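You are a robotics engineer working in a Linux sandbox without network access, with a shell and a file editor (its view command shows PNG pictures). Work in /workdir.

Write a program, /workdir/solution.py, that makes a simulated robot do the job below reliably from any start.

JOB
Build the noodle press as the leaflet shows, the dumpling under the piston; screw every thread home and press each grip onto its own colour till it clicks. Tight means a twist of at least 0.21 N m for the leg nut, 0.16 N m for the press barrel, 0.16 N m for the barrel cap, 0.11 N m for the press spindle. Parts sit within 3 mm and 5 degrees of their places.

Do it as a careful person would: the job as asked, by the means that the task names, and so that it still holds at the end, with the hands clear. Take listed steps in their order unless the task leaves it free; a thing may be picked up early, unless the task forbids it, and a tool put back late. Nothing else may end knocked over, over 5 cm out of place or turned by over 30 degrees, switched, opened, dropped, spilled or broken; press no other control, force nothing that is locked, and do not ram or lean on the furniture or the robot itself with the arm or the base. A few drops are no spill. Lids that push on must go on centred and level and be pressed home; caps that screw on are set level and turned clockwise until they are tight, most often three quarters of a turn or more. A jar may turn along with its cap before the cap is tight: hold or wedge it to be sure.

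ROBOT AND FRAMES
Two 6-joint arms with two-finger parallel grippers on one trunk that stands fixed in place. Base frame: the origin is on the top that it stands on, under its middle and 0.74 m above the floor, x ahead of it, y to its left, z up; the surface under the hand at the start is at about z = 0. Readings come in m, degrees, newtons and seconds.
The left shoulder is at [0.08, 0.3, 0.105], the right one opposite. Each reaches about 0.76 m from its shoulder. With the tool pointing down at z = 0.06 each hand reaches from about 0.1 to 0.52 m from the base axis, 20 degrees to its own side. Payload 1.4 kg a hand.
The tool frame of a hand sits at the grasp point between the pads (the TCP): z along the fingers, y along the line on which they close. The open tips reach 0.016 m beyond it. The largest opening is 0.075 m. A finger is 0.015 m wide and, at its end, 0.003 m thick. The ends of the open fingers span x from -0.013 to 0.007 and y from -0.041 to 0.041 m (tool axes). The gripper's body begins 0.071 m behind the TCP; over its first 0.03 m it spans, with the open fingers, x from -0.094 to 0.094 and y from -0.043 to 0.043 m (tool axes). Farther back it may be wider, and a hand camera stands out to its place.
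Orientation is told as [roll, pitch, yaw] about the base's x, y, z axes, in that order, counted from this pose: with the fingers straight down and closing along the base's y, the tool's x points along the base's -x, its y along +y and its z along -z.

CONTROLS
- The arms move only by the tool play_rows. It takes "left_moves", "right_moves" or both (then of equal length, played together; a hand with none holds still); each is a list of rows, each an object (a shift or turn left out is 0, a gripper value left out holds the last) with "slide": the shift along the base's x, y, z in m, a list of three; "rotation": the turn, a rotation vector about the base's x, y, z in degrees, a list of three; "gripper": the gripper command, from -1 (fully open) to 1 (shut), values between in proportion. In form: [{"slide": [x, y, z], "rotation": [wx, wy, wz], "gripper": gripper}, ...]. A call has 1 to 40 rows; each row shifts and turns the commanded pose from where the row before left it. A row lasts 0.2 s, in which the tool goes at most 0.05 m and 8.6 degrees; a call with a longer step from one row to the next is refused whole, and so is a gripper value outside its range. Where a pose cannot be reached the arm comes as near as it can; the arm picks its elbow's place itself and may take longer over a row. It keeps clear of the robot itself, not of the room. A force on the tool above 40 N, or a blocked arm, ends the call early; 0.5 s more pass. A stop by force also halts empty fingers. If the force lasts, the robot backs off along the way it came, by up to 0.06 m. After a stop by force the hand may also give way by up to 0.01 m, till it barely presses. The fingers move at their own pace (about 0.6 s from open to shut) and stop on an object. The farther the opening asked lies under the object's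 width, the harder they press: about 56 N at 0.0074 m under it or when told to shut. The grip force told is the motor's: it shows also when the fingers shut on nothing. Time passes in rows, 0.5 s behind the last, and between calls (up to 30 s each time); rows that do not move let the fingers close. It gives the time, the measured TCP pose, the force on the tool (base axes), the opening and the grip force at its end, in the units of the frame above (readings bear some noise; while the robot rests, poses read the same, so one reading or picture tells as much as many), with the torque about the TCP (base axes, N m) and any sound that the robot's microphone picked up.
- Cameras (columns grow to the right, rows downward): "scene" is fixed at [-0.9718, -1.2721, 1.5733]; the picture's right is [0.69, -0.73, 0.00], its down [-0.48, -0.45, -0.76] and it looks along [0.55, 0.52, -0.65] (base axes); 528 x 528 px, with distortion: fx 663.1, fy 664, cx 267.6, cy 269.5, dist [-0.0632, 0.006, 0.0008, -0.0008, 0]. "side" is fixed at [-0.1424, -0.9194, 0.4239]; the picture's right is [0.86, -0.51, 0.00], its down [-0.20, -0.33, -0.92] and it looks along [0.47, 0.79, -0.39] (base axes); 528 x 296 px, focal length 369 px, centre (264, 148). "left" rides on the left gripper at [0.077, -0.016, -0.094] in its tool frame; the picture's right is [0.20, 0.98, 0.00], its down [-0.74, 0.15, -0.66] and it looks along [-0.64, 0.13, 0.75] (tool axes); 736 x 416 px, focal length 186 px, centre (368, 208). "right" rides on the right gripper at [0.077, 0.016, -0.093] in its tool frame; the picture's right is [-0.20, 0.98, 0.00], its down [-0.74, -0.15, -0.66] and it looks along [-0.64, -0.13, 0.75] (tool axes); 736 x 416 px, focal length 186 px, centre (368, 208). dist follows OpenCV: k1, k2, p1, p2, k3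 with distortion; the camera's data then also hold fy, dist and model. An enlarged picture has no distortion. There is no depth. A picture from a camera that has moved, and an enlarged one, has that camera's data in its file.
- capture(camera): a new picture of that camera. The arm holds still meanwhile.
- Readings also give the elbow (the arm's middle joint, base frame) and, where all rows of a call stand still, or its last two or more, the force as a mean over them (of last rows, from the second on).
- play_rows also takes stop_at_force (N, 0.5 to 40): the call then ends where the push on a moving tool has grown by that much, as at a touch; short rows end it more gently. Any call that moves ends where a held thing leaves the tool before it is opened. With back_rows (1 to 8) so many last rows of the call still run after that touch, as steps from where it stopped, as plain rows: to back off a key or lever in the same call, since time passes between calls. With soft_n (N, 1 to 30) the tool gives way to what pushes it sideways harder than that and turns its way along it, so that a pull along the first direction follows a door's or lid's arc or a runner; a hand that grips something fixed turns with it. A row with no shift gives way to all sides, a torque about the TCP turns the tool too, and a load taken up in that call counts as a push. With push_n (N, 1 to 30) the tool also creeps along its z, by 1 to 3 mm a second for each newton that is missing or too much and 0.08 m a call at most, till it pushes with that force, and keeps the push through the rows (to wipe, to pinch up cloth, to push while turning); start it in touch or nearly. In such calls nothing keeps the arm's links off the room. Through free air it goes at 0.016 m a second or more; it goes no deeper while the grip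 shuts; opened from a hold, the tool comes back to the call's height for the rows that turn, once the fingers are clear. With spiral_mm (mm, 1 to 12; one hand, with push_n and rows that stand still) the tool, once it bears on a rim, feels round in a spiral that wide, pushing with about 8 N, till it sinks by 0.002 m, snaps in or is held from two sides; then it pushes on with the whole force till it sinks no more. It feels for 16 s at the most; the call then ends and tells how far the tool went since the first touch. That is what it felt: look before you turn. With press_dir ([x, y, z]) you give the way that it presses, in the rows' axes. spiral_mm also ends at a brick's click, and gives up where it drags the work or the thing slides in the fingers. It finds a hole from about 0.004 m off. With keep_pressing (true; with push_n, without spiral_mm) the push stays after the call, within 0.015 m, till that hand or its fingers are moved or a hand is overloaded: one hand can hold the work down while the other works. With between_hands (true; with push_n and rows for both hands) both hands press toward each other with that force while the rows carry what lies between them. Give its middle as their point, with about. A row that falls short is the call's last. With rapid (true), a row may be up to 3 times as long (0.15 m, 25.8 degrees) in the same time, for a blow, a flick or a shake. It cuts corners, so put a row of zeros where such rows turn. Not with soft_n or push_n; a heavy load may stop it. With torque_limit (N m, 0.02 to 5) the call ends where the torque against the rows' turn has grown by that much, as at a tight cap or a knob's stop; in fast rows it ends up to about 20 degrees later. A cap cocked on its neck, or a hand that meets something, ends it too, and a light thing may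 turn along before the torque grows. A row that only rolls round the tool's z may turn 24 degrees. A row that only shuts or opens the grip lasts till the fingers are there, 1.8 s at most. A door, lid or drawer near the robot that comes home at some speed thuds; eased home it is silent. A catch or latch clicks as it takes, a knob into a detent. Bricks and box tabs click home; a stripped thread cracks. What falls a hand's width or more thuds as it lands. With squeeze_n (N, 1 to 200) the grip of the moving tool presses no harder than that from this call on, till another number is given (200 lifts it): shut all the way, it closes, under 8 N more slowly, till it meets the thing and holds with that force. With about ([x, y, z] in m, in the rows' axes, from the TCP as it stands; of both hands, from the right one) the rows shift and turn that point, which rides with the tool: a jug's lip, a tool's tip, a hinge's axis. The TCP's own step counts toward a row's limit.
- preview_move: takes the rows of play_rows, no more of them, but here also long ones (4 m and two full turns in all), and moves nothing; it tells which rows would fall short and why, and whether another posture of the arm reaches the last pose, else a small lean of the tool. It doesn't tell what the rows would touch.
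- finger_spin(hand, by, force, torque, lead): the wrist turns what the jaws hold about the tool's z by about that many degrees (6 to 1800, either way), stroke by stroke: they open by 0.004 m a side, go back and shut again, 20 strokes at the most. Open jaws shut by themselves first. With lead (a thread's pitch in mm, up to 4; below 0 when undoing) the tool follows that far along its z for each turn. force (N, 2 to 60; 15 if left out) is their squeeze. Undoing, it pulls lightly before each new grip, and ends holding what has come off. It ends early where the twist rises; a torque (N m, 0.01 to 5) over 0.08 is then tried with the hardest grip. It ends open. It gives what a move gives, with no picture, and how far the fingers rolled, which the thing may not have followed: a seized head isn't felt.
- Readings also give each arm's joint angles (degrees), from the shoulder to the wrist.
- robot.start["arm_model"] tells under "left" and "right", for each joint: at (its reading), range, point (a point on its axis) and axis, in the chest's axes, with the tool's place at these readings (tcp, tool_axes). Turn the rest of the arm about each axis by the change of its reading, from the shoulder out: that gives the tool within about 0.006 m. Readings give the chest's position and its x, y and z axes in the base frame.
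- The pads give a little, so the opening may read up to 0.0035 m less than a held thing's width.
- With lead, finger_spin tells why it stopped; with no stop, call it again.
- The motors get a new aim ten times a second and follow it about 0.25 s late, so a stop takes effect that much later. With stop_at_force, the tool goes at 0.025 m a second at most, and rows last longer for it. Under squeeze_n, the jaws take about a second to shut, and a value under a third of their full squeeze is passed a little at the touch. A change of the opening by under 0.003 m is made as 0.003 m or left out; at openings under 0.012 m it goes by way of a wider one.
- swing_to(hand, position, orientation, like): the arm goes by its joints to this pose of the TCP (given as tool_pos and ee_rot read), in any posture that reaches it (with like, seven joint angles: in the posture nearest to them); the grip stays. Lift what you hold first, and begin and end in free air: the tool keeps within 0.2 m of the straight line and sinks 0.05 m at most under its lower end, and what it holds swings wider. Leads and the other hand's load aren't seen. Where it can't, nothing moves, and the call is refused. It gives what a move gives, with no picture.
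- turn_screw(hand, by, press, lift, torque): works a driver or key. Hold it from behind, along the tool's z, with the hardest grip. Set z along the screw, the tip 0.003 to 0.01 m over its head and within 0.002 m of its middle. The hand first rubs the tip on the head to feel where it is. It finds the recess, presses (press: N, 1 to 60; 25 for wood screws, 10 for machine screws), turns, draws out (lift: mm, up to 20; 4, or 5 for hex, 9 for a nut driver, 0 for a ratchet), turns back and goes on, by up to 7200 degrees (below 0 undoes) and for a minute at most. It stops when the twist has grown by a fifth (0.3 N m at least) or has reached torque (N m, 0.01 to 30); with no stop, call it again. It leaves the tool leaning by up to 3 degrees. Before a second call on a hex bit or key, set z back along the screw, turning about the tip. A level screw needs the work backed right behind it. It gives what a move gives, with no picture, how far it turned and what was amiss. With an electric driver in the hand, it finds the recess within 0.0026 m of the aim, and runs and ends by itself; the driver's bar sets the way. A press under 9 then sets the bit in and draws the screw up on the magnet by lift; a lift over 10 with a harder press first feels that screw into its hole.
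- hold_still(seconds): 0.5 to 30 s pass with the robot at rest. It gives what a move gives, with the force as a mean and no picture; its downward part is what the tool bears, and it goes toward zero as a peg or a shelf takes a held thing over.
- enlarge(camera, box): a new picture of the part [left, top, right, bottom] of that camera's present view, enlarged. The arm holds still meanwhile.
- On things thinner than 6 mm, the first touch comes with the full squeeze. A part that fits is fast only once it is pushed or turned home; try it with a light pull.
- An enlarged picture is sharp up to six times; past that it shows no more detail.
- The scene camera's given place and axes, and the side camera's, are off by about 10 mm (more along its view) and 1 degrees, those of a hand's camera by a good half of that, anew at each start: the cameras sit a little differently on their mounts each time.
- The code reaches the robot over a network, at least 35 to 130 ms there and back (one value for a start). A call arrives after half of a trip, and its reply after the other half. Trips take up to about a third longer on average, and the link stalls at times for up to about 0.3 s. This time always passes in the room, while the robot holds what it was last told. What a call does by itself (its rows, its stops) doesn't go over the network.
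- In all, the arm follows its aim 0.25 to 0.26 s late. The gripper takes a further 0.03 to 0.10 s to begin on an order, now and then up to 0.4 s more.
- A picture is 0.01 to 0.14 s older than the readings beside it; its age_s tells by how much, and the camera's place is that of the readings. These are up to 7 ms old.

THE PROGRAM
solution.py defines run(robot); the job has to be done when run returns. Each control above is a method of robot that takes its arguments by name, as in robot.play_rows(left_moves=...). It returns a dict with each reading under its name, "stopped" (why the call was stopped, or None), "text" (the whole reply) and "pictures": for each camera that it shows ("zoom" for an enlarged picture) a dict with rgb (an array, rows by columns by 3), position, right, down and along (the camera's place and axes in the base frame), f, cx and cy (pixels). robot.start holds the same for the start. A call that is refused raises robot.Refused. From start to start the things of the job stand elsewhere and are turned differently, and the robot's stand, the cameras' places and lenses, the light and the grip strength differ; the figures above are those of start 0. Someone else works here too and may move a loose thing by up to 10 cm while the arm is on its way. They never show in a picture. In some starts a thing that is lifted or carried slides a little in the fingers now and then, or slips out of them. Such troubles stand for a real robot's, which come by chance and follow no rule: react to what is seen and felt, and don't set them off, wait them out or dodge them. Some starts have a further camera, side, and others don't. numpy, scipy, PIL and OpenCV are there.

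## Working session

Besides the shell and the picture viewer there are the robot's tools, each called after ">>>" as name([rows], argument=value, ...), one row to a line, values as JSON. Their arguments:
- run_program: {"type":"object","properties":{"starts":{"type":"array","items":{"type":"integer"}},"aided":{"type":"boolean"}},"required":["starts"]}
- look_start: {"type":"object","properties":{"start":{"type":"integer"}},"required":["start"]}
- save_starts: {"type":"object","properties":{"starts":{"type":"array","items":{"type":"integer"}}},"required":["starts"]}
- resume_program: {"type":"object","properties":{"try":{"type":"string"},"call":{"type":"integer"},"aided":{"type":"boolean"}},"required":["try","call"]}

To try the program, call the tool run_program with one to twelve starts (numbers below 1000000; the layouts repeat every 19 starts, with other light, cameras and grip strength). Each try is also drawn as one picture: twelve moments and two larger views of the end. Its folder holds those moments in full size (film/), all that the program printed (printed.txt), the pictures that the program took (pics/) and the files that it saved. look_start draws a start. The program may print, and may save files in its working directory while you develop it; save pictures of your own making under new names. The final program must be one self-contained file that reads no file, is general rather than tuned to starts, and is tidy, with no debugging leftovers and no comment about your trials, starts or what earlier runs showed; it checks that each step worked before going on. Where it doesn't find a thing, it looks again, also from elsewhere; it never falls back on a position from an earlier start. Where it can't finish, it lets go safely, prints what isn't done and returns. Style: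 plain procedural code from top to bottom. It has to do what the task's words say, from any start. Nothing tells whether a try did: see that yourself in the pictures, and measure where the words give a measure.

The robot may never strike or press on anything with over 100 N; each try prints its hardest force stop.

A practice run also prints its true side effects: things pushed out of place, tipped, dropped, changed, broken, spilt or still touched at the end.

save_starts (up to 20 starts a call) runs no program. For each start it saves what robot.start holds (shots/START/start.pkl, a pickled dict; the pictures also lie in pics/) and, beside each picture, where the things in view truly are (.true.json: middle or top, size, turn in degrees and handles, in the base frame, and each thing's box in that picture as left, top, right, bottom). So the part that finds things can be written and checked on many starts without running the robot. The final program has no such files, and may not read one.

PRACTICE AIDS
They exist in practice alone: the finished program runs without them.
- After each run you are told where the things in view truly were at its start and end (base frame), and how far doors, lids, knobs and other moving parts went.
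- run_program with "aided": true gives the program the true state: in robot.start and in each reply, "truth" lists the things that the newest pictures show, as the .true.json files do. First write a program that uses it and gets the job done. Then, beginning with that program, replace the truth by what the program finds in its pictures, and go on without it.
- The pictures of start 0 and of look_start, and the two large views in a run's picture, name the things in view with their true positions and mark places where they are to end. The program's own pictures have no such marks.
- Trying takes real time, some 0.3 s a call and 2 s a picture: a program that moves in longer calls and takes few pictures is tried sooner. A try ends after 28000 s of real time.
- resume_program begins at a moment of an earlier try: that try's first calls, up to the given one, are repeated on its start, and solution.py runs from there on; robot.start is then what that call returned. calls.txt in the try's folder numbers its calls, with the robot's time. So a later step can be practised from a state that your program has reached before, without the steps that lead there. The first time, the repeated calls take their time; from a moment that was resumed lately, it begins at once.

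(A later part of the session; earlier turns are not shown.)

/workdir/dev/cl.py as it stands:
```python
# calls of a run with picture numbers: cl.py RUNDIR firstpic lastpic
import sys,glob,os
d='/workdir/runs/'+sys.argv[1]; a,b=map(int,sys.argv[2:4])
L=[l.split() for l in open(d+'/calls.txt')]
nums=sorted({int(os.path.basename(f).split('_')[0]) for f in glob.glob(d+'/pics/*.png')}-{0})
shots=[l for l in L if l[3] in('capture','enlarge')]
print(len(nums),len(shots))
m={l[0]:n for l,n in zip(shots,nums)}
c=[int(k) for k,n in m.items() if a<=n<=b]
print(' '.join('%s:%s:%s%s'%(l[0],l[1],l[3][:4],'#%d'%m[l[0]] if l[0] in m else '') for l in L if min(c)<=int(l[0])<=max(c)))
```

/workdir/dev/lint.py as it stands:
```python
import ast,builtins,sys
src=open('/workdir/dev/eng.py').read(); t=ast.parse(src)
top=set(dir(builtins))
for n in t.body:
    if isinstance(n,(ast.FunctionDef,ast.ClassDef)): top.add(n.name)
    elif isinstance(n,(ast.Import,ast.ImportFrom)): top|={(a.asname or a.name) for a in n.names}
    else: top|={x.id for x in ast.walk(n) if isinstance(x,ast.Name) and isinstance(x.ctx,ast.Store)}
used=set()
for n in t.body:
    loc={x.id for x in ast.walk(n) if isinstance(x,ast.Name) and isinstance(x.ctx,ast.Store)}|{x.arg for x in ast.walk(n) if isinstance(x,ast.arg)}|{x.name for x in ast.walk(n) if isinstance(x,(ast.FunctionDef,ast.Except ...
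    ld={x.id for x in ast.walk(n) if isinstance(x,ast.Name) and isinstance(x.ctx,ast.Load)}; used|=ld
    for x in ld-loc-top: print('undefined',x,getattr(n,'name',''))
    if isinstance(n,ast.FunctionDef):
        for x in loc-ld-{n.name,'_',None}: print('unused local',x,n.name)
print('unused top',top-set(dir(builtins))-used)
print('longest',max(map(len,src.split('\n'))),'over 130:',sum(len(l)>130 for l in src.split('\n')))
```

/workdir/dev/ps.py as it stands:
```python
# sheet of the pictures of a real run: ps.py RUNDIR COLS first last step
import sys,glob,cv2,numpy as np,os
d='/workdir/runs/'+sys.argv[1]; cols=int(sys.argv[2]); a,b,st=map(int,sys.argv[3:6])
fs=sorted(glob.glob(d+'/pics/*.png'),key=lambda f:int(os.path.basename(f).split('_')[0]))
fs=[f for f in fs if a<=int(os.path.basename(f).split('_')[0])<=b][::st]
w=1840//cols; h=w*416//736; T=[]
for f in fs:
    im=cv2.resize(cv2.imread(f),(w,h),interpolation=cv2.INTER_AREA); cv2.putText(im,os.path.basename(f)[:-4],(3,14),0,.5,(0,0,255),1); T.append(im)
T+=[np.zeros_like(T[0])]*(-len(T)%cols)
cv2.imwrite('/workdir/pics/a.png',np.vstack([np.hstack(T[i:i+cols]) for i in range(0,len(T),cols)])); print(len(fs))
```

>>> run_program(starts=[240,241,242,243,244,245,246,247,248,249])

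```text
start 240: the program ran to its end; ended at 1826 s after 1067 calls; force stops 0; side effects: none; picture: runs/116_start240/film.png
truly, at the start (base frame, m): press base middle [0.31, -0.144, 0.018], turned -88.0 degrees; noodle dish middle [0.297, 0.311, 0.014], turned -51.0 degrees; press leg middle [0.468, -0.318, 0.054], turned -88.0 degrees; press leg middle [0.469, -0.368, 0.054], turned -88.0 degrees; press leg middle [0.47, -0.418, 0.054], turned -88.0 degrees; press top plate middle [0.325, 0.081, 0.009], turned -104.0 degrees; noodle die middle [0.354, -0.348, 0.008], turned -176.0 degrees; rice dumpling middle [0.496, -0.004, 0.018], turned -130.0 degrees; press piston middle [0.332, -0.505, 0.015], turned -124.0 degrees; leg nut middle [0.277, -0.351, 0.007], turned 19.0 degrees; leg nut middle [0.486, -0.236, 0.007], turned 120.0 degrees; leg nut middle [0.164, -0.368, 0.007], turned 41.0 degrees; press barrel middle [0.586, 0.145, 0.039], turned 134.0 degrees; barrel cap middle [0.245, -0.535, 0.014], turned -3.0 degrees; press spindle middle [0.472, -0.478, 0.046], turned 2.0 degrees; red spindle grip middle [0.151, -0.173, 0.011], turned -26.0 degrees
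truly, at the end (base frame, m): press base middle [0.31, -0.144, 0.018], turned -88.0 degrees; noodle dish middle [0.308, -0.143, 0.028], turned -74.0 degrees; press leg middle [0.389, -0.141, 0.062], turned 90.0 degrees; press leg middle [0.267, -0.076, 0.062], turned -61.0 degrees; press leg middle [0.272, -0.215, 0.062], turned -30.0 degrees; press top plate middle [0.329, -0.143, 0.092], turned -88.0 degrees; noodle die middle [0.309, -0.143, 0.101], turned -144.0 degrees; rice dumpling middle [0.308, -0.145, 0.115], turned -124.0 degrees; press piston middle [0.31, -0.144, 0.148], turned -50.0 degrees; leg nut middle [0.267, -0.076, 0.101], turned 63.0 degrees; leg nut middle [0.389, -0.141, 0.101], turned 122.0 degrees; leg nut middle [0.272, -0.215, 0.101], turned 142.0 degrees; press barrel middle [0.309, -0.144, 0.133], turned 55.0 degrees; barrel cap middle [0.309, -0.144, 0.176], turned 71.0 degrees; press spindle middle [0.309, -0.144, 0.208], turned 47.0 degrees; red spindle grip middle [0.28, -0.175, 0.243], turned -148.0 degrees
leg 1: it slipped out of the hand
cap: it slipped out of the hand
The press is built.

start 241: the program ran to its end; ended at 2339 s after 1461 calls; force stops 0; side effects: none; picture: runs/116_start241/film.png
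truly, at the start (base frame, m): press base middle [0.41, 0.203, 0.018], turned 2.0 degrees; noodle dish middle [0.098, 0.457, 0.014], turned -113.0 degrees; press leg middle [0.492, 0.044, 0.054], turned -108.0 degrees; press leg middle [0.476, -0.003, 0.054], turned -108.0 degrees; press leg middle [0.46, -0.051, 0.054], turned -108.0 degrees; press top plate middle [0.345, 0.42, 0.009], turned -90.0 degrees; noodle die middle [0.197, 0.111, 0.008], turned -75.0 degrees; rice dumpling middle [0.315, 0.58, 0.018], turned -165.0 degrees; press piston middle [0.281, -0.081, 0.015], turned -49.0 degrees; leg nut middle [0.461, -0.217, 0.007], turned -82.0 degrees; leg nut middle [0.193, 0.251, 0.007], turned -65.0 degrees; leg nut middle [0.368, 0.0, 0.007], turned -144.0 degrees; press barrel middle [0.5, 0.609, 0.039], turned 149.0 degrees; barrel cap middle [0.193, -0.284, 0.014], turned -89.0 degrees; press spindle middle [0.441, -0.107, 0.046], turned -18.0 degrees; red spindle grip middle [0.275, 0.123, 0.011], turned -4.0 degrees
truly, at the end (base frame, m): press base middle [0.41, 0.203, 0.018], turned 2.0 degrees; noodle dish middle [0.411, 0.204, 0.028], turned -156.0 degrees; press leg middle [0.407, 0.283, 0.062], turned -91.0 degrees; press leg middle [0.341, 0.161, 0.062], turned -152.0 degrees; press leg middle [0.48, 0.164, 0.062], turned -121.0 degrees; press top plate middle [0.427, 0.193, 0.092], turned -118.0 degrees; noodle die middle [0.41, 0.203, 0.101], turned -27.0 degrees; rice dumpling middle [0.41, 0.204, 0.115], turned 127.0 degrees; press piston middle [0.41, 0.203, 0.148], turned 0.0 degrees; leg nut middle [0.341, 0.161, 0.101], turned 14.0 degrees; leg nut middle [0.48, 0.164, 0.101], turned -11.0 degrees; leg nut middle [0.407,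 0.283, 0.101], turned -119.0 degrees; press barrel middle [0.409, 0.203, 0.133], turned 169.0 degrees; barrel cap middle [0.409, 0.203, 0.176], turned 0.0 degrees; press spindle middle [0.409, 0.203, 0.208], turned -11.0 degrees; red spindle grip middle [0.368, 0.211, 0.243], turned 157.0 degrees
dumpling: it has landed askew
barrel: it does not sit in its place
green grip: it is no longer where it was
The press is built.

start 242: the program ran to its end; ended at 2085 s after 1268 calls; force stops 0; side effects: none; picture: runs/116_start242/film.png
truly, at the start (base frame, m): press base middle [0.327, 0.242, 0.018], turned -84.0 degrees; noodle dish middle [0.161, 0.674, 0.014], turned 13.0 degrees; press leg middle [0.446, 0.086, 0.054], turned -90.0 degrees; press leg middle [0.446, 0.036, 0.054], turned -90.0 degrees; press leg middle [0.446, -0.014, 0.054], turned -90.0 degrees; press top plate middle [0.141, 0.483, 0.009], turned 27.0 degrees; noodle die middle [0.395, 0.405, 0.008], turned 60.0 degrees; rice dumpling middle [0.589, 0.523, 0.018], turned 105.0 degrees; press piston middle [0.225, -0.108, 0.015], turned 59.0 degrees; leg nut middle [0.452, -0.153, 0.007], turned 137.0 degrees; leg nut middle [0.317, 0.021, 0.007], turned -70.0 degrees; leg nut middle [0.115, 0.189, 0.007], turned 19.0 degrees; press barrel middle [0.475, 0.727, 0.039], turned 42.0 degrees; barrel cap middle [0.327, -0.073, 0.014], turned 85.0 degrees; press spindle middle [0.445, -0.074, 0.046], turned 0.0 degrees; red spindle grip middle [0.246, -0.19, 0.011], turned 147.0 degrees
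truly, at the end (base frame, m): press base middle [0.326, 0.248, 0.018], turned -88.0 degrees; noodle dish middle [0.327, 0.246, 0.028], turned -127.0 degrees; press leg middle [0.289, 0.177, 0.062], turned -118.0 degrees; press leg middle [0.406, 0.251, 0.062], turned -90.0 degrees; press leg middle [0.284, 0.315, 0.062], turned -61.0 degrees; press top plate middle [0.346, 0.25, 0.092], turned -88.0 degrees; noodle die middle [0.326, 0.249, 0.101], turned 34.0 degrees; rice dumpling middle [0.326, 0.247, 0.115], turned 0.0 degrees; press piston middle [0.326, 0.248, 0.148], turned 113.0 degrees; leg nut middle [0.406, 0.251, 0.101], turned 175.0 degrees; leg nut middle [0.289, 0.177, 0.101], turned -64.0 degrees; leg nut middle [0.284, 0.315, 0.101], turned 19.0 degrees; press barrel middle [0.326, 0.249, 0.133], turned 153.0 degrees; barrel cap middle [0.326, 0.249, 0.176], turned 158.0 degrees; press spindle middle [0.326, 0.249, 0.208], turned 6.0 degrees; red spindle grip middle [0.284, 0.244, 0.243], turned 5.0 degrees
dish: it is no longer where it was
nut 2: something is in the hand's way
dumpling: it has landed askew
cap: it does not sit in its place
The press is built.

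start 243: the program ran to its end; ended at 1986 s after 1231 calls; force stops 0; side effects: none; picture: runs/116_start243/film.png
truly, at the start (base frame, m): press base middle [0.335, 0.25, 0.018], turned -90.0 degrees; noodle dish middle [0.171, 0.58, 0.014], turned -158.0 degrees; press leg middle [0.487, 0.092, 0.054], turned -89.0 degrees; press leg middle [0.488, 0.042, 0.054], turned -89.0 degrees; press leg middle [0.489, -0.008, 0.054], turned -89.0 degrees; press top plate middle [0.345, 0.47, 0.009], turned -90.0 degrees; noodle die middle [0.341, -0.018, 0.008], turned 161.0 degrees; rice dumpling middle [0.226, 0.403, 0.018], turned -22.0 degrees; press piston middle [0.174, 0.179, 0.015], turned -65.0 degrees; leg nut middle [0.287, 0.053, 0.007], turned 158.0 degrees; leg nut middle [0.47, 0.231, 0.007], turned -160.0 degrees; leg nut middle [0.105, 0.168, 0.007], turned 107.0 degrees; press barrel middle [0.424, 0.656, 0.039], turned 137.0 degrees; barrel cap middle [0.069, -0.126, 0.014], turned -13.0 degrees; press spindle middle [0.491, -0.068, 0.046], turned 1.0 degrees; red spindle grip middle [0.331, -0.198, 0.011], turned -123.0 degrees
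truly, at the end (base frame, m): press base middle [0.335, 0.25, 0.018], turned -90.0 degrees; noodle dish middle [0.334, 0.249, 0.028], turned 88.0 degrees; press leg middle [0.295, 0.181, 0.062], turned -121.0 degrees; press leg middle [0.415, 0.25, 0.062], turned -93.0 degrees; press leg middle [0.295, 0.319, 0.062], turned -63.0 degrees; press top plate middle [0.325, 0.233, 0.092], turned 150.0 degrees; noodle die middle [0.334, 0.249, 0.101], turned -169.0 degrees; rice dumpling middle [0.333, 0.249, 0.115], turned -23.0 degrees; press piston middle [0.334, 0.25, 0.148], turned 27.0 degrees; leg nut middle [0.415, 0.25, 0.101], turned -174.0 degrees; leg nut middle [0.295, 0.319, 0.101], turned -179.0 degrees; leg nut middle [0.295, 0.181, 0.101], turned 81.0 degrees; press barrel middle [0.334, 0.251, 0.133], turned -19.0 degrees; barrel cap middle [0.334, 0.251, 0.176], turned 125.0 degrees; press spindle middle [0.334, 0.251, 0.208], turned -7.0 degrees; red spindle grip middle [0.293, 0.255, 0.243], turned 168.0 degrees
plate: it slipped out of the hand
dumpling: it has landed askew
The press is built.

start 244: the program ran to its end; ended at 2335 s after 1489 calls; force stops 0; side effects: none; picture: runs/116_start244/film.png
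truly, at the start (base frame, m): press base middle [0.338, -0.25, 0.018], turned -87.0 degrees; noodle dish middle [0.279, 0.199, 0.014], turned 140.0 degrees; press leg middle [0.459, -0.447, 0.054], turned -86.0 degrees; press leg middle [0.463, -0.497, 0.054], turned -86.0 degrees; press leg middle [0.467, -0.547, 0.054], turned -86.0 degrees; press top plate middle [0.328, -0.036, 0.009], turned -80.0 degrees; noodle die middle [0.261, -0.461, 0.008], turned 72.0 degrees; rice dumpling middle [0.119, -0.173, 0.018], turned 42.0 degrees; press piston middle [0.126, -0.402, 0.015], turned -60.0 degrees; leg nut middle [0.506, -0.267, 0.007], turned -43.0 degrees; leg nut middle [0.167, -0.303, 0.007], turned -76.0 degrees; leg nut middle [0.35, -0.584, 0.007], turned -104.0 degrees; press barrel middle [0.648, 0.05, 0.039], turned 48.0 degrees; barrel cap middle [0.429, -0.684, 0.014], turned 5.0 degrees; press spindle middle [0.471, -0.607, 0.046], turned 4.0 degrees; red spindle grip middle [0.202, -0.699, 0.011], turned -52.0 degrees
truly, at the end (base frame, m): press base middle [0.338, -0.25, 0.018], turned -87.0 degrees; noodle dish middle [0.339, -0.25, 0.028], turned 58.0 degrees; press leg middle [0.294, -0.183, 0.062], turned -60.0 degrees; press leg middle [0.418, -0.246, 0.062], turned -89.0 degrees; press leg middle [0.301, -0.321, 0.062], turned -119.0 degrees; press top plate middle [0.357, -0.249, 0.092], turned -87.0 degrees; noodle die middle [0.337, -0.25, 0.101], turned 117.0 degrees; rice dumpling middle [0.34, -0.25, 0.115], turned -62.0 degrees; press piston middle [0.338, -0.249, 0.148], turned 62.0 degrees; leg nut middle [0.301, -0.321, 0.101], turned -85.0 degrees; leg nut middle [0.418, -0.246, 0.101], turned 98.0 degrees; leg nut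 middle [0.294, -0.183, 0.101], turned -31.0 degrees; press barrel middle [0.337, -0.25, 0.133], turned -38.0 degrees; barrel cap middle [0.337, -0.25, 0.176], turned 104.0 degrees; press spindle middle [0.337, -0.25, 0.208], turned 21.0 degrees; red spindle grip middle [0.298, -0.265, 0.243], turned -146.0 degrees
dumpling: it has landed askew
barrel: it slipped out of the hand
barrel: it slipped out of the hand
The press is built.

start 245: the program ran to its end; ended at 2973 s after 1705 calls; force stops 0; side effects: none; picture: runs/116_start245/film.png
truly, at the start (base frame, m): press base middle [0.35, -0.228, 0.018], turned -88.0 degrees; noodle dish middle [0.269, 0.228, 0.014], turned 83.0 degrees; press leg middle [0.445, -0.425, 0.054], turned -90.0 degrees; press leg middle [0.445, -0.475, 0.054], turned -90.0 degrees; press leg middle [0.445, -0.525, 0.054], turned -90.0 degrees; press top plate middle [0.317, 0.017, 0.009], turned -4.0 degrees; noodle die middle [0.191, -0.39, 0.008], turned -3.0 degrees; rice dumpling middle [0.423, 0.222, 0.018], turned 117.0 degrees; press piston middle [0.197, -0.724, 0.015], turned 158.0 degrees; leg nut middle [0.382, -0.407, 0.007], turned -114.0 degrees; leg nut middle [0.583, -0.562, 0.007], turned -94.0 degrees; leg nut middle [0.085, -0.527, 0.007], turned 16.0 degrees; press barrel middle [0.54, 0.128, 0.039], turned 21.0 degrees; barrel cap middle [0.275, -0.559, 0.014], turned 166.0 degrees; press spindle middle [0.445, -0.585, 0.046], turned 0.0 degrees; red spindle grip middle [0.312, -0.697, 0.011], turned 109.0 degrees
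truly, at the end (base frame, m): press base middle [0.35, -0.228, 0.018], turned -88.0 degrees; noodle dish middle [0.351, -0.229, 0.028], turned 9.0 degrees; press leg middle [0.308, -0.16, 0.062], turned -61.0 degrees; press leg middle [0.43, -0.225, 0.062], turned -91.0 degrees; press leg middle [0.312, -0.299, 0.062], turned -119.0 degrees; press top plate middle [0.37, -0.226, 0.092], turned -88.0 degrees; noodle die middle [0.35, -0.228, 0.101], turned 91.0 degrees; rice dumpling middle [0.349, -0.226, 0.115], turned 20.0 degrees; press piston middle [0.349, -0.227, 0.148], turned -118.0 degrees; leg nut middle [0.308, -0.16, 0.101], turned -82.0 degrees; leg nut middle [0.43, -0.225, 0.101], turned -43.0 degrees; leg nut middle [0.312, -0.299, 0.101], turned 81.0 degrees; press barrel middle [0.35, -0.227, 0.133], turned 91.0 degrees; barrel cap middle [0.35, -0.227, 0.176], turned -73.0 degrees; press spindle middle [0.35, -0.227, 0.208], turned 24.0 degrees; red spindle grip middle [0.311, -0.244, 0.243], turned -161.0 degrees
dumpling: it has landed askew
dumpling: it has landed askew
dumpling: it has landed askew
cap: it does not sit in its place
The press is built.

start 246: the program ran to its end; ended at 2846 s after 1617 calls; force stops 0; side effects: none; picture: runs/116_start246/film.png
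truly, at the start (base frame, m): press base middle [0.214, -0.101, 0.018], turned 78.0 degrees; noodle dish middle [0.336, 0.39, 0.014], turned -66.0 degrees; press leg middle [0.455, -0.185, 0.054], turned -105.0 degrees; press leg middle [0.442, -0.233, 0.054], turned -105.0 degrees; press leg middle [0.429, -0.281, 0.054], turned -105.0 degrees; press top plate middle [0.295, 0.12, 0.009], turned -90.0 degrees; noodle die middle [0.205, -0.521, 0.008], turned 76.0 degrees; rice dumpling middle [0.13, 0.089, 0.018], turned 65.0 degrees; press piston middle [0.43, -0.473, 0.015], turned -93.0 degrees; leg nut middle [0.258, -0.274, 0.007], turned 68.0 degrees; leg nut middle [0.267, -0.385, 0.007], turned 166.0 degrees; leg nut middle [0.337, -0.402, 0.007], turned -169.0 degrees; press barrel middle [0.523, 0.24, 0.039], turned -21.0 degrees; barrel cap middle [0.114, -0.496, 0.014], turned -118.0 degrees; press spindle middle [0.413, -0.339, 0.046], turned -15.0 degrees; red spindle grip middle [0.264, -0.435, 0.011], turned -73.0 degrees
truly, at the end (base frame, m): press base middle [0.214, -0.1, 0.018], turned 78.0 degrees; noodle dish middle [0.215, -0.102, 0.028], turned -134.0 degrees; press leg middle [0.268, -0.041, 0.062], turned -44.0 degrees; press leg middle [0.136, -0.083, 0.062], turned -14.0 degrees; press leg middle [0.238, -0.177, 0.062], turned -74.0 degrees; press top plate middle [0.219, -0.12, 0.092], turned -162.0 degrees; noodle die middle [0.213, -0.1, 0.101], turned -179.0 degrees; rice dumpling middle [0.215, -0.1, 0.115], turned 23.0 degrees; press piston middle [0.214, -0.101, 0.148], turned -10.0 degrees; leg nut middle [0.268, -0.041, 0.101], turned 130.0 degrees; leg nut middle [0.238, -0.177, 0.101], turned -152.0 degrees; leg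 nut middle [0.136, -0.083, 0.101], turned -75.0 degrees; press barrel middle [0.213, -0.101, 0.133], turned 142.0 degrees; barrel cap middle [0.213, -0.101, 0.176], turned 84.0 degrees; press spindle middle [0.213, -0.101, 0.208], turned 65.0 degrees; red spindle grip middle [0.196, -0.139, 0.243], turned -119.0 degrees
dumpling: it has landed askew
dumpling: it has landed askew
dumpling: it slipped out of the hand
dumpling: its place can't be reached with this grasp
dumpling: it has landed askew
The press is built.

start 247: the program ran to its end; ended at 2614 s after 1532 calls; force stops 0; side effects: none; picture: runs/116_start247/film.png
truly, at the start (base frame, m): press base middle [0.271, -0.11, 0.018], turned -90.0 degrees; noodle dish middle [0.197, 0.315, 0.014], turned 89.0 degrees; press leg middle [0.377, -0.289, 0.054], turned -90.0 degrees; press leg middle [0.377, -0.339, 0.054], turned -90.0 degrees; press leg middle [0.377, -0.389, 0.054], turned -90.0 degrees; press top plate middle [0.161, 0.113, 0.009], turned -107.0 degrees; noodle die middle [0.176, -0.401, 0.008], turned -166.0 degrees; rice dumpling middle [0.484, 0.149, 0.02], turned 95.0 degrees; press piston middle [0.246, -0.279, 0.015], turned -157.0 degrees; leg nut middle [0.416, -0.161, 0.007], turned 70.0 degrees; leg nut middle [0.004, -0.213, 0.007], turned 132.0 degrees; leg nut middle [0.032, -0.11, 0.007], turned -141.0 degrees; press barrel middle [0.343, 0.299, 0.039], turned 100.0 degrees; barrel cap middle [0.2, -0.536, 0.014], turned -172.0 degrees; press spindle middle [0.377, -0.449, 0.046], turned 0.0 degrees; red spindle grip middle [0.272, -0.39, 0.011], turned -85.0 degrees
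truly, at the end (base frame, m): press base middle [0.271, -0.11, 0.018], turned -90.0 degrees; noodle dish middle [0.27, -0.109, 0.028], turned 77.0 degrees; press leg middle [0.232, -0.179, 0.062], turned -31.0 degrees; press leg middle [0.23, -0.041, 0.062], turned -61.0 degrees; press leg middle [0.351, -0.109, 0.062], turned -92.0 degrees; press top plate middle [0.291, -0.109, 0.092], turned -90.0 degrees; noodle die middle [0.271, -0.109, 0.101], turned -30.0 degrees; rice dumpling middle [0.27, -0.109, 0.115], turned -74.0 degrees; press piston middle [0.271, -0.109, 0.148], turned -76.0 degrees; leg nut middle [0.232, -0.179, 0.101], turned 65.0 degrees; leg nut middle [0.23, -0.041, 0.101], turned -140.0 degrees; leg nut middle [0.351, -0.109, 0.101], turned -177.0 degrees; press barrel middle [0.271, -0.109, 0.133], turned 146.0 degrees; barrel cap middle [0.271, -0.109, 0.176], turned -49.0 degrees; press spindle middle [0.271, -0.109, 0.208], turned 54.0 degrees; red spindle grip middle [0.246, -0.143, 0.243], turned -144.0 degrees
nut 2: the hand would come too near the robot's body
dumpling: it has landed askew
dumpling: it has landed askew
barrel: it is no longer where it was
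The press is built.

start 248: the program ran to its end; ended at 2639 s after 1492 calls; force stops 0; side effects: none; picture: runs/116_start248/film.png
truly, at the start (base frame, m): press base middle [0.33, 0.227, 0.018], turned -90.0 degrees; noodle dish middle [0.086, 0.532, 0.014], turned 18.0 degrees; press leg middle [0.493, 0.078, 0.054], turned -106.0 degrees; press leg middle [0.48, 0.03, 0.054], turned -106.0 degrees; press leg middle [0.466, -0.018, 0.054], turned -106.0 degrees; press top plate middle [0.398, 0.486, 0.009], turned -20.0 degrees; noodle die middle [0.152, 0.097, 0.008], turned 25.0 degrees; rice dumpling middle [0.482, 0.177, 0.018], turned -75.0 degrees; press piston middle [0.252, -0.169, 0.015], turned -20.0 degrees; leg nut middle [0.405, -0.14, 0.007], turned 93.0 degrees; leg nut middle [0.183, -0.036, 0.007], turned 163.0 degrees; leg nut middle [0.302, 0.04, 0.007], turned -86.0 degrees; press barrel middle [0.322, 0.705, 0.039], turned -150.0 degrees; barrel cap middle [0.102, 0.003, 0.014], turned 93.0 degrees; press spindle middle [0.449, -0.076, 0.046], turned -16.0 degrees; red spindle grip middle [0.237, 0.378, 0.011], turned -88.0 degrees
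truly, at the end (base frame, m): press base middle [0.337, 0.253, 0.018], turned -108.0 degrees; noodle dish middle [0.337, 0.252, 0.028], turned -99.0 degrees; press leg middle [0.277, 0.2, 0.062], turned -139.0 degrees; press leg middle [0.413, 0.228, 0.062], turned -111.0 degrees; press leg middle [0.32, 0.331, 0.062], turned -80.0 degrees; press top plate middle [0.355, 0.247, 0.092], turned -108.0 degrees; rice dumpling middle [0.338, 0.253, 0.115], turned -85.0 degrees; press piston middle [0.336, 0.253, 0.148], turned 34.0 degrees; leg nut middle [0.32, 0.331, 0.101], turned 113.0 degrees; leg nut middle [0.413, 0.228, 0.101], turned -145.0 degrees; leg nut middle [0.277, 0.2, 0.101], turned -106.0 degrees; press barrel middle [0.336, 0.253, 0.133], turned 137.0 degrees; barrel cap middle [0.336, 0.253, 0.176], turned -135.0 degrees; press spindle middle [0.336, 0.253, 0.208], turned 3.0 degrees; red spindle grip middle [0.294, 0.251, 0.243], turned 177.0 degrees; green spindle grip middle [0.378, 0.255, 0.243], turned 162.0 degrees
dumpling: it has landed askew
dumpling: it has landed askew
dumpling: it has landed askew
The press is built.

start 249: the program ran to its end; ended at 2858 s after 1736 calls; force stops 0; side effects: none; picture: runs/116_start249/film.png
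truly, at the start (base frame, m): press base middle [0.188, -0.054, 0.018], turned 107.0 degrees; noodle dish middle [0.168, 0.456, 0.014], turned -174.0 degrees; press leg middle [0.411, -0.177, 0.054], turned -81.0 degrees; press leg middle [0.419, -0.226, 0.054], turned -81.0 degrees; press leg middle [0.427, -0.276, 0.054], turned -81.0 degrees; press top plate middle [0.255, 0.209, 0.009], turned 97.0 degrees; noodle die middle [0.441, 0.003, 0.008], turned 168.0 degrees; rice dumpling middle [0.516, 0.412, 0.018], turned 87.0 degrees; press piston middle [0.155, -0.424, 0.015], turned -28.0 degrees; leg nut middle [0.343, -0.241, 0.007], turned -87.0 degrees; leg nut middle [0.164, -0.274, 0.007], turned -24.0 degrees; leg nut middle [0.428, -0.44, 0.007], turned -16.0 degrees; press barrel middle [0.332, 0.402, 0.039], turned 110.0 degrees; barrel cap middle [0.306, -0.463, 0.014], turned -24.0 degrees; press spindle middle [0.437, -0.335, 0.046], turned 9.0 degrees; red spindle grip middle [0.254, -0.279, 0.011], turned 138.0 degrees
truly, at the end (base frame, m): press base middle [0.188, -0.054, 0.018], turned 107.0 degrees; noodle dish middle [0.186, -0.055, 0.028], turned 76.0 degrees; press leg middle [0.246, -0.109, 0.062], turned -46.0 degrees; press leg middle [0.205, 0.024, 0.062], turned -14.0 degrees; press leg middle [0.111, -0.078, 0.062], turned 15.0 degrees; press top plate middle [0.192, -0.034, 0.092], turned -14.0 degrees; noodle die middle [0.187, -0.053, 0.101], turned -179.0 degrees; press piston middle [0.188, -0.054, 0.148], turned 35.0 degrees; leg nut middle [0.246, -0.109, 0.101], turned -75.0 degrees; leg nut middle [0.205, 0.024, 0.101], turned -170.0 degrees; leg nut middle [0.111, -0.078, 0.101], turned 79.0 degrees; press barrel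 middle [0.187, -0.054, 0.133], turned 17.0 degrees; barrel cap middle [0.187, -0.054, 0.176], turned 116.0 degrees; press spindle middle [0.187, -0.054, 0.208], turned 66.0 degrees; red spindle grip middle [0.171, -0.092, 0.243], turned -117.0 degrees; green spindle grip middle [0.204, -0.015, 0.243], turned -133.0 degrees
die: its place can't be reached with this grasp
dumpling: it has landed askew
dumpling: it has landed askew
dumpling: it has landed askew
cap: it does not sit in its thread
cap: it does not sit in its thread
The press is built.
```

```bash
cd /workdir
cmp solution.py runs/116_start240/solution.py && echo "solution.py is the one that ran"; python dev/lint.py
grep -n "^import\|^from\|open(\|pickle\|truth\|imwrite" solution.py; grep -n "print(" solution.py
python - <<'E'
import cv2,glob,numpy as np,os
T=[]
for s in range(240,250):
    d=f'/workdir/runs/116_start{s}/'
    fs=sorted(glob.glob(d+'pics/*.png'),key=lambda f:int(os.path.basename(f).split('_')[0]))
    a=[cv2.resize(cv2.imread(fs[i]),(306,173),interpolation=cv2.INTER_AREA) for i in (-9,-8,-7,-5,-4,-3)]
    r=np.hstack(a); cv2.putText(r,str(s),(3,16),0,.6,(0,0,255),2); T.append(r)
cv2.imwrite('/workdir/pics/grips116.png',np.vstack(T))
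E
python dev/ps.py 116_start248 10 130 1560 4; cp pics/a.png pics/s248.png
python dev/ps.py 116_start249 8 1180 1400 1; cp pics/a.png pics/s249.png
```

```text
solution.py is the one that ran
unused top {'run'}
longest 130 over 130: 0
7:import re
9:import cv2
10:import numpy as np
11:from scipy.spatial import ConvexHull
12:from scipy.spatial.transform import Rotation
2878:            print(f"{name}: {trouble}")
2884:    print("dumpling: it has landed askew")
2911:            print(f"leaving: {trouble}")
2925:            print(f"looking round: {trouble}")
2935:    print("Not done: " + ", ".join(missing) if missing else "The press is built.")
74
53
```

View /workdir/pics/grips116.png

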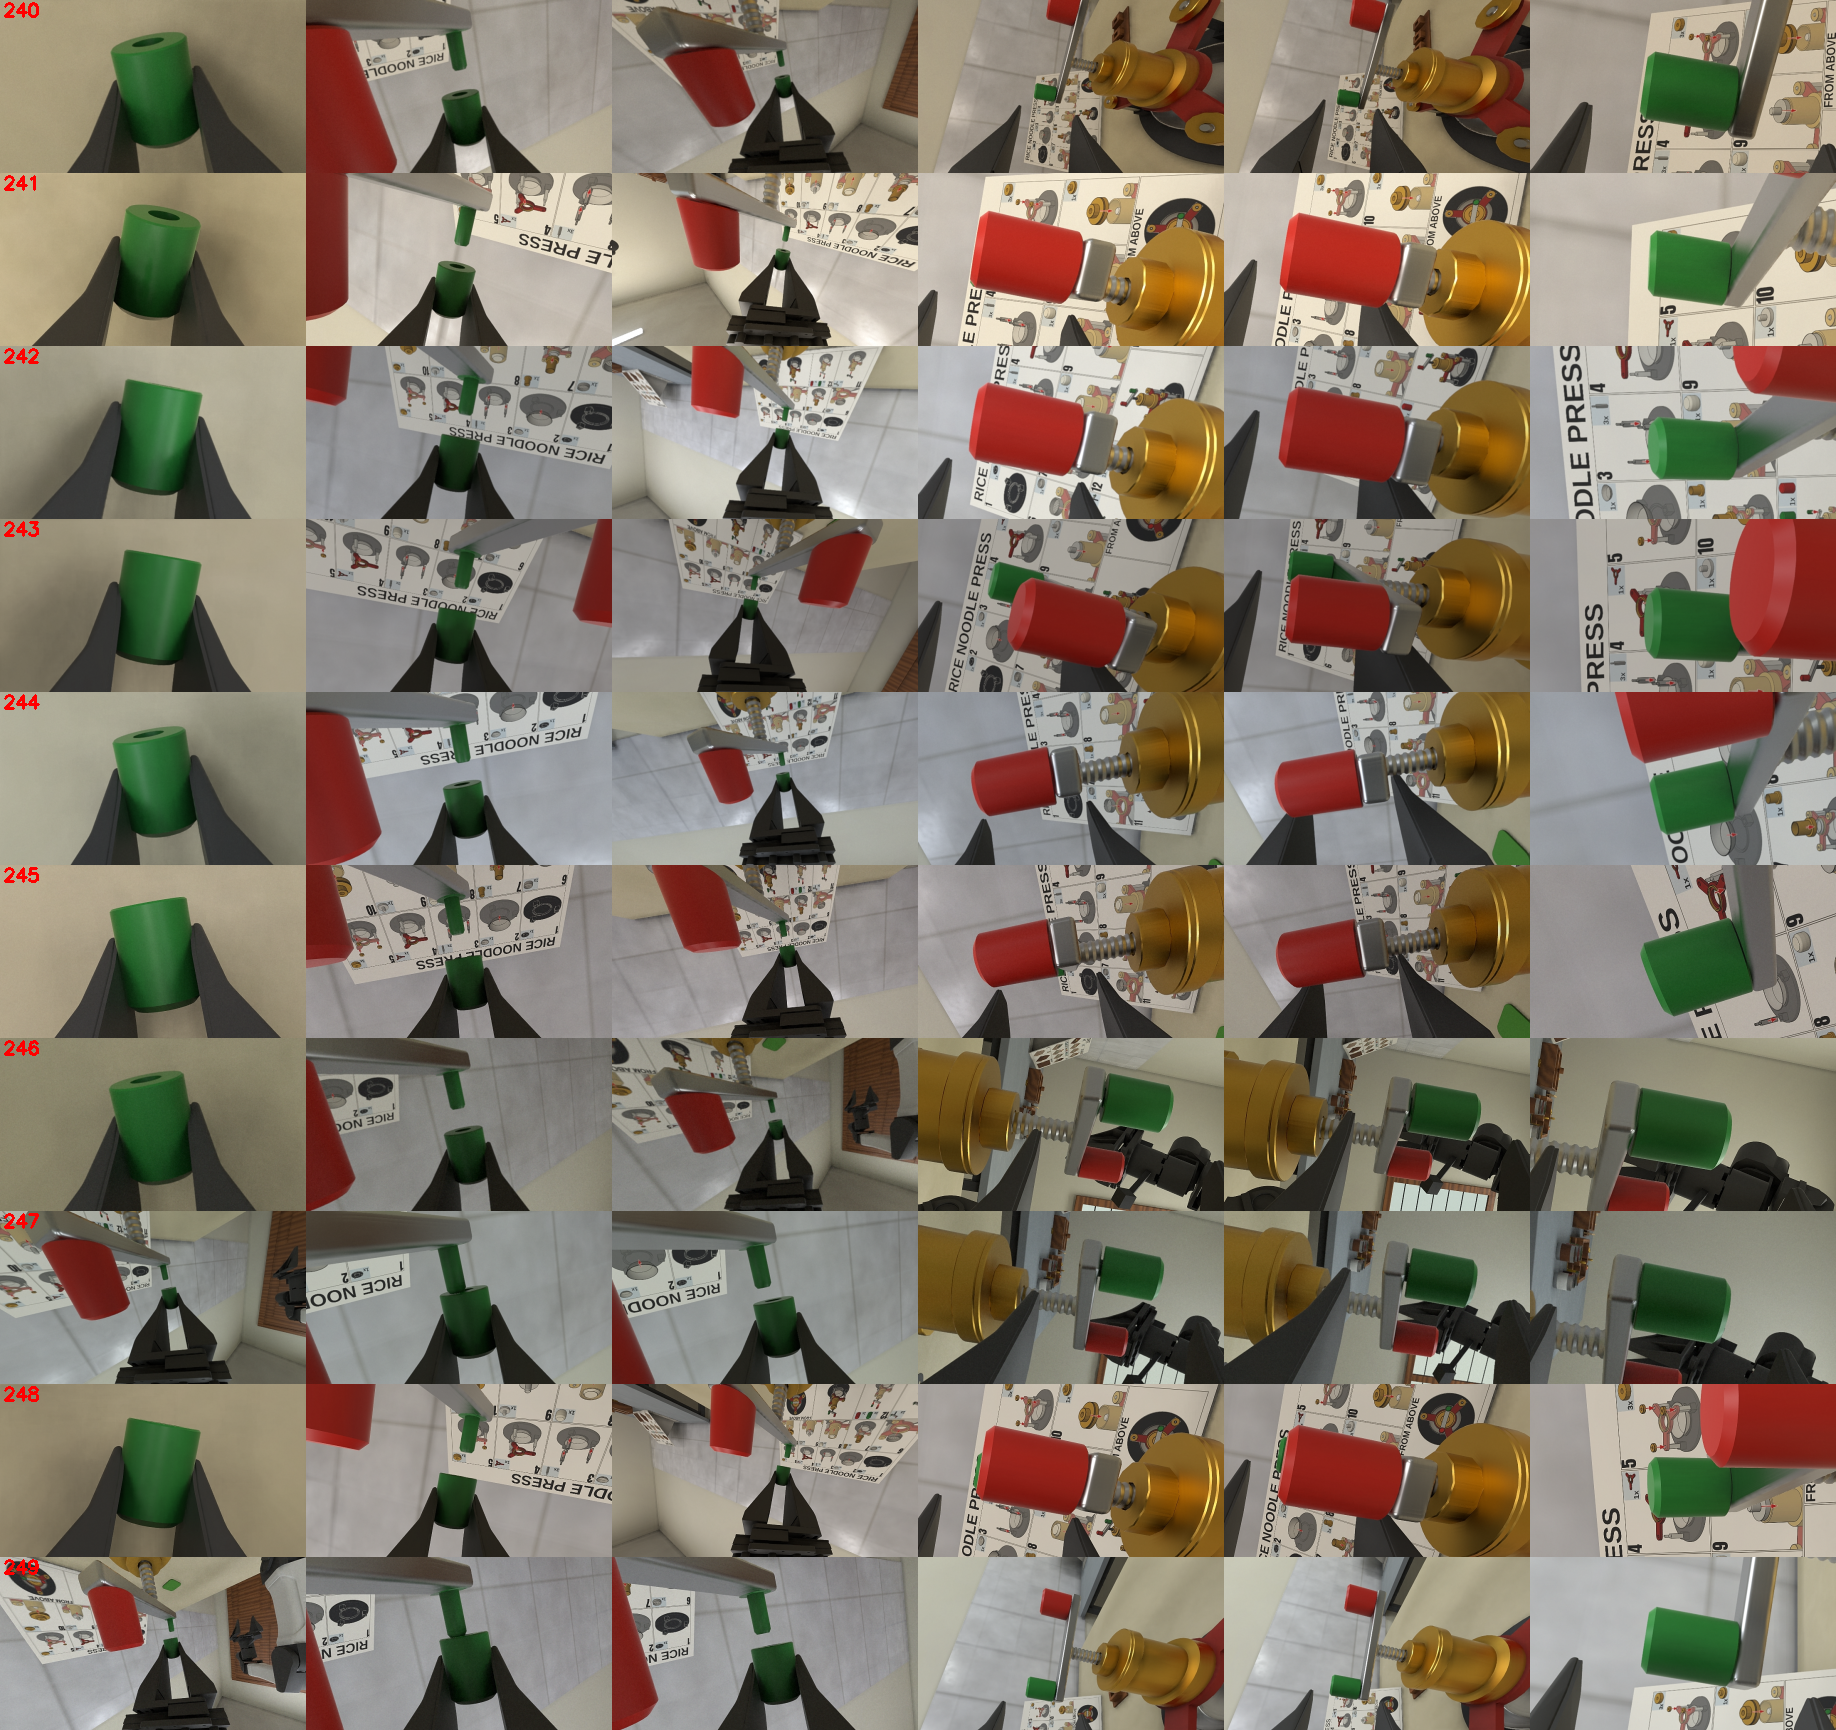

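View /workdir/pics/s248.png

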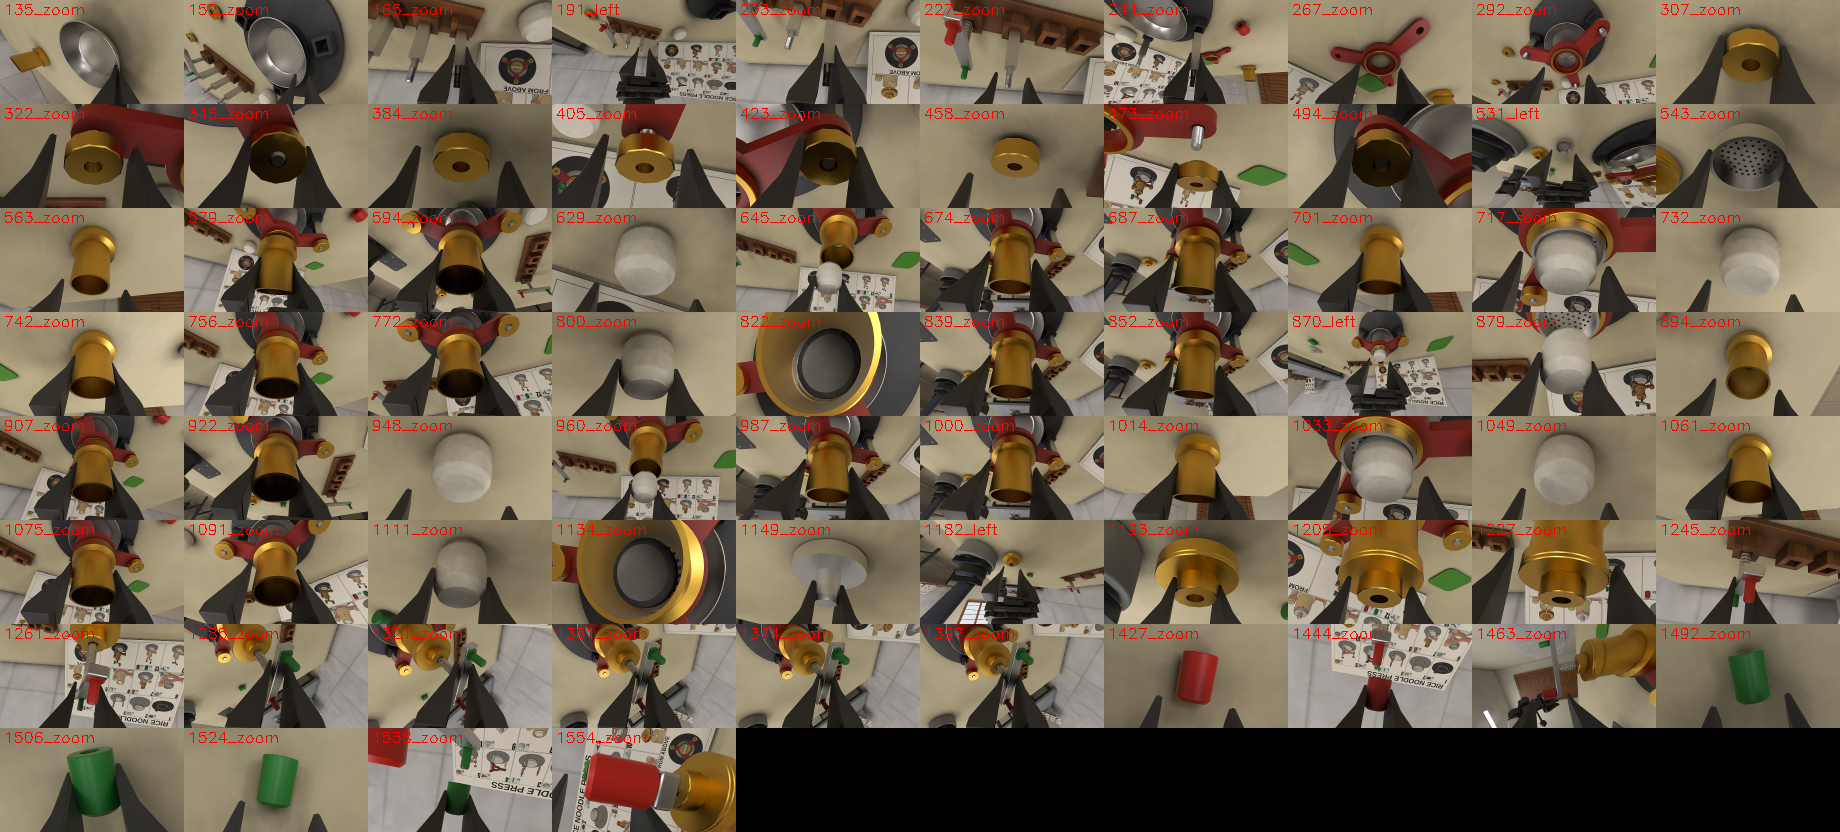

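View /workdir/pics/s249.png

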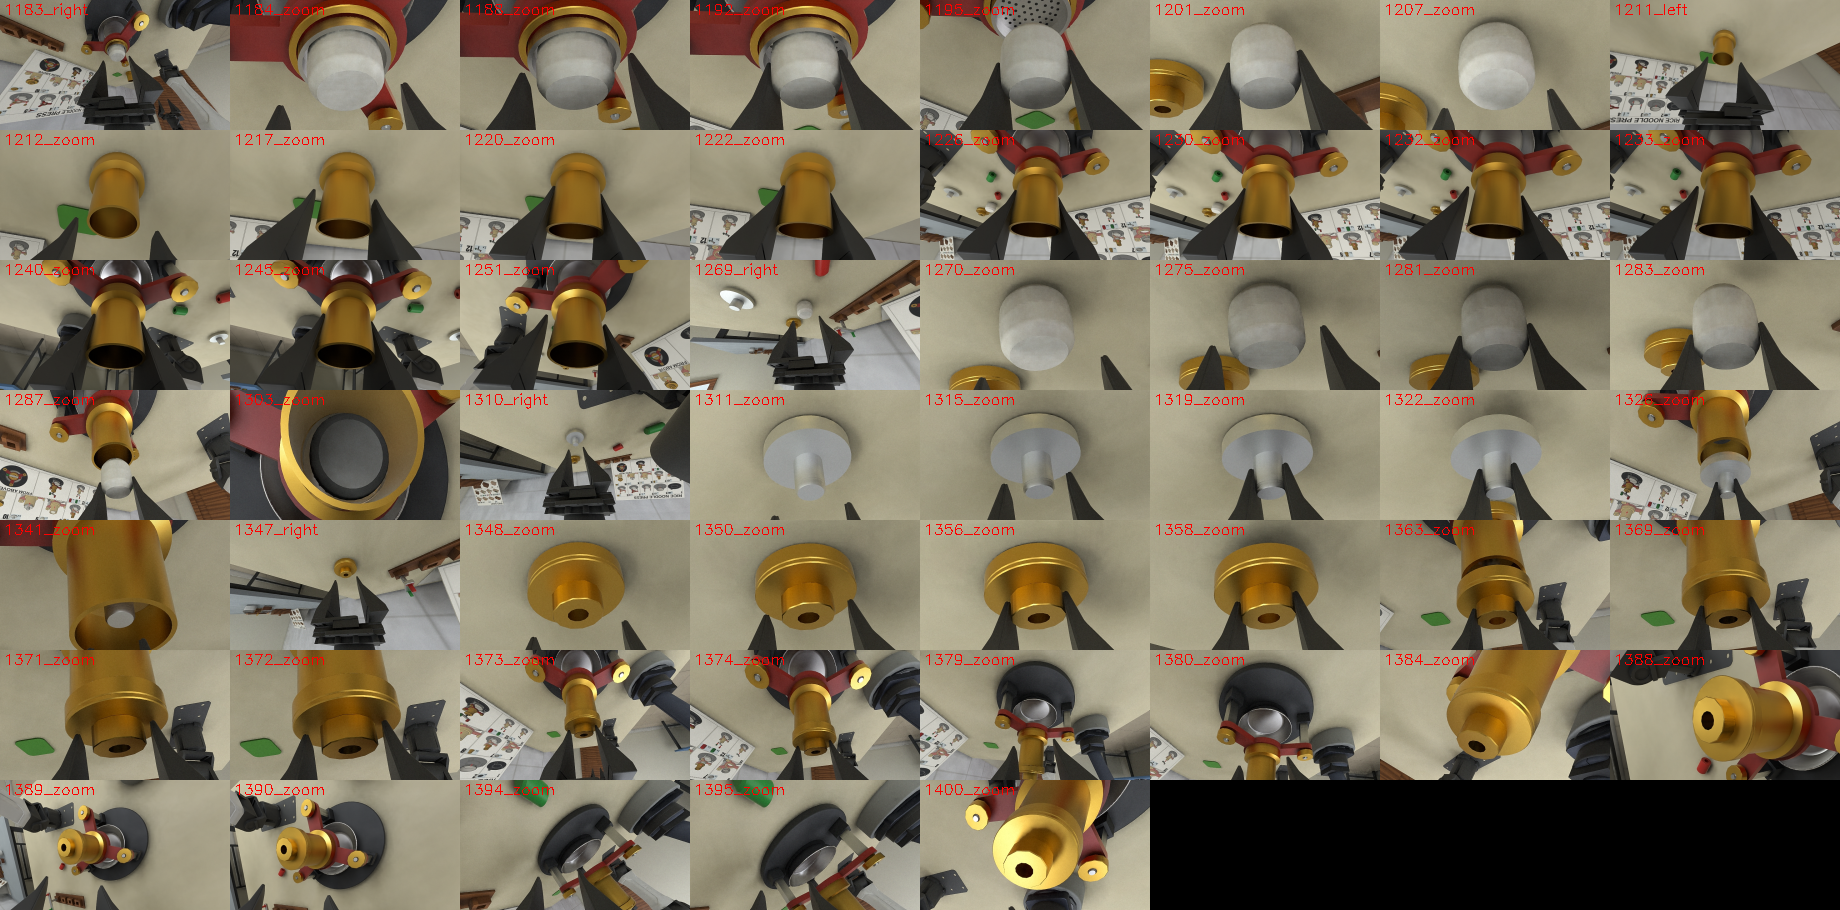

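```bash
cd /workdir && cmp solution.py dev/sol_116.py; python dev/cl.py 116_start249 1303 1310
cat > solution.py <<'E'
def run(robot):
    for thing in robot.start.get("truth", []):
        if any(word in thing["name"] for word in ("dumpling", "barrel", "die", "base")):
            print(thing["name"], thing.get("centre"), thing.get("tilt"))
E
```

```text
400 400
1234:2009.2:enla#1303 1235:2010.6:play 1236:2010.8:prev 1237:2012.1:play 1238:2012.5:prev 1239:2015.5:play 1240:2017.0:play 1241:2017.1:capt#1310
```

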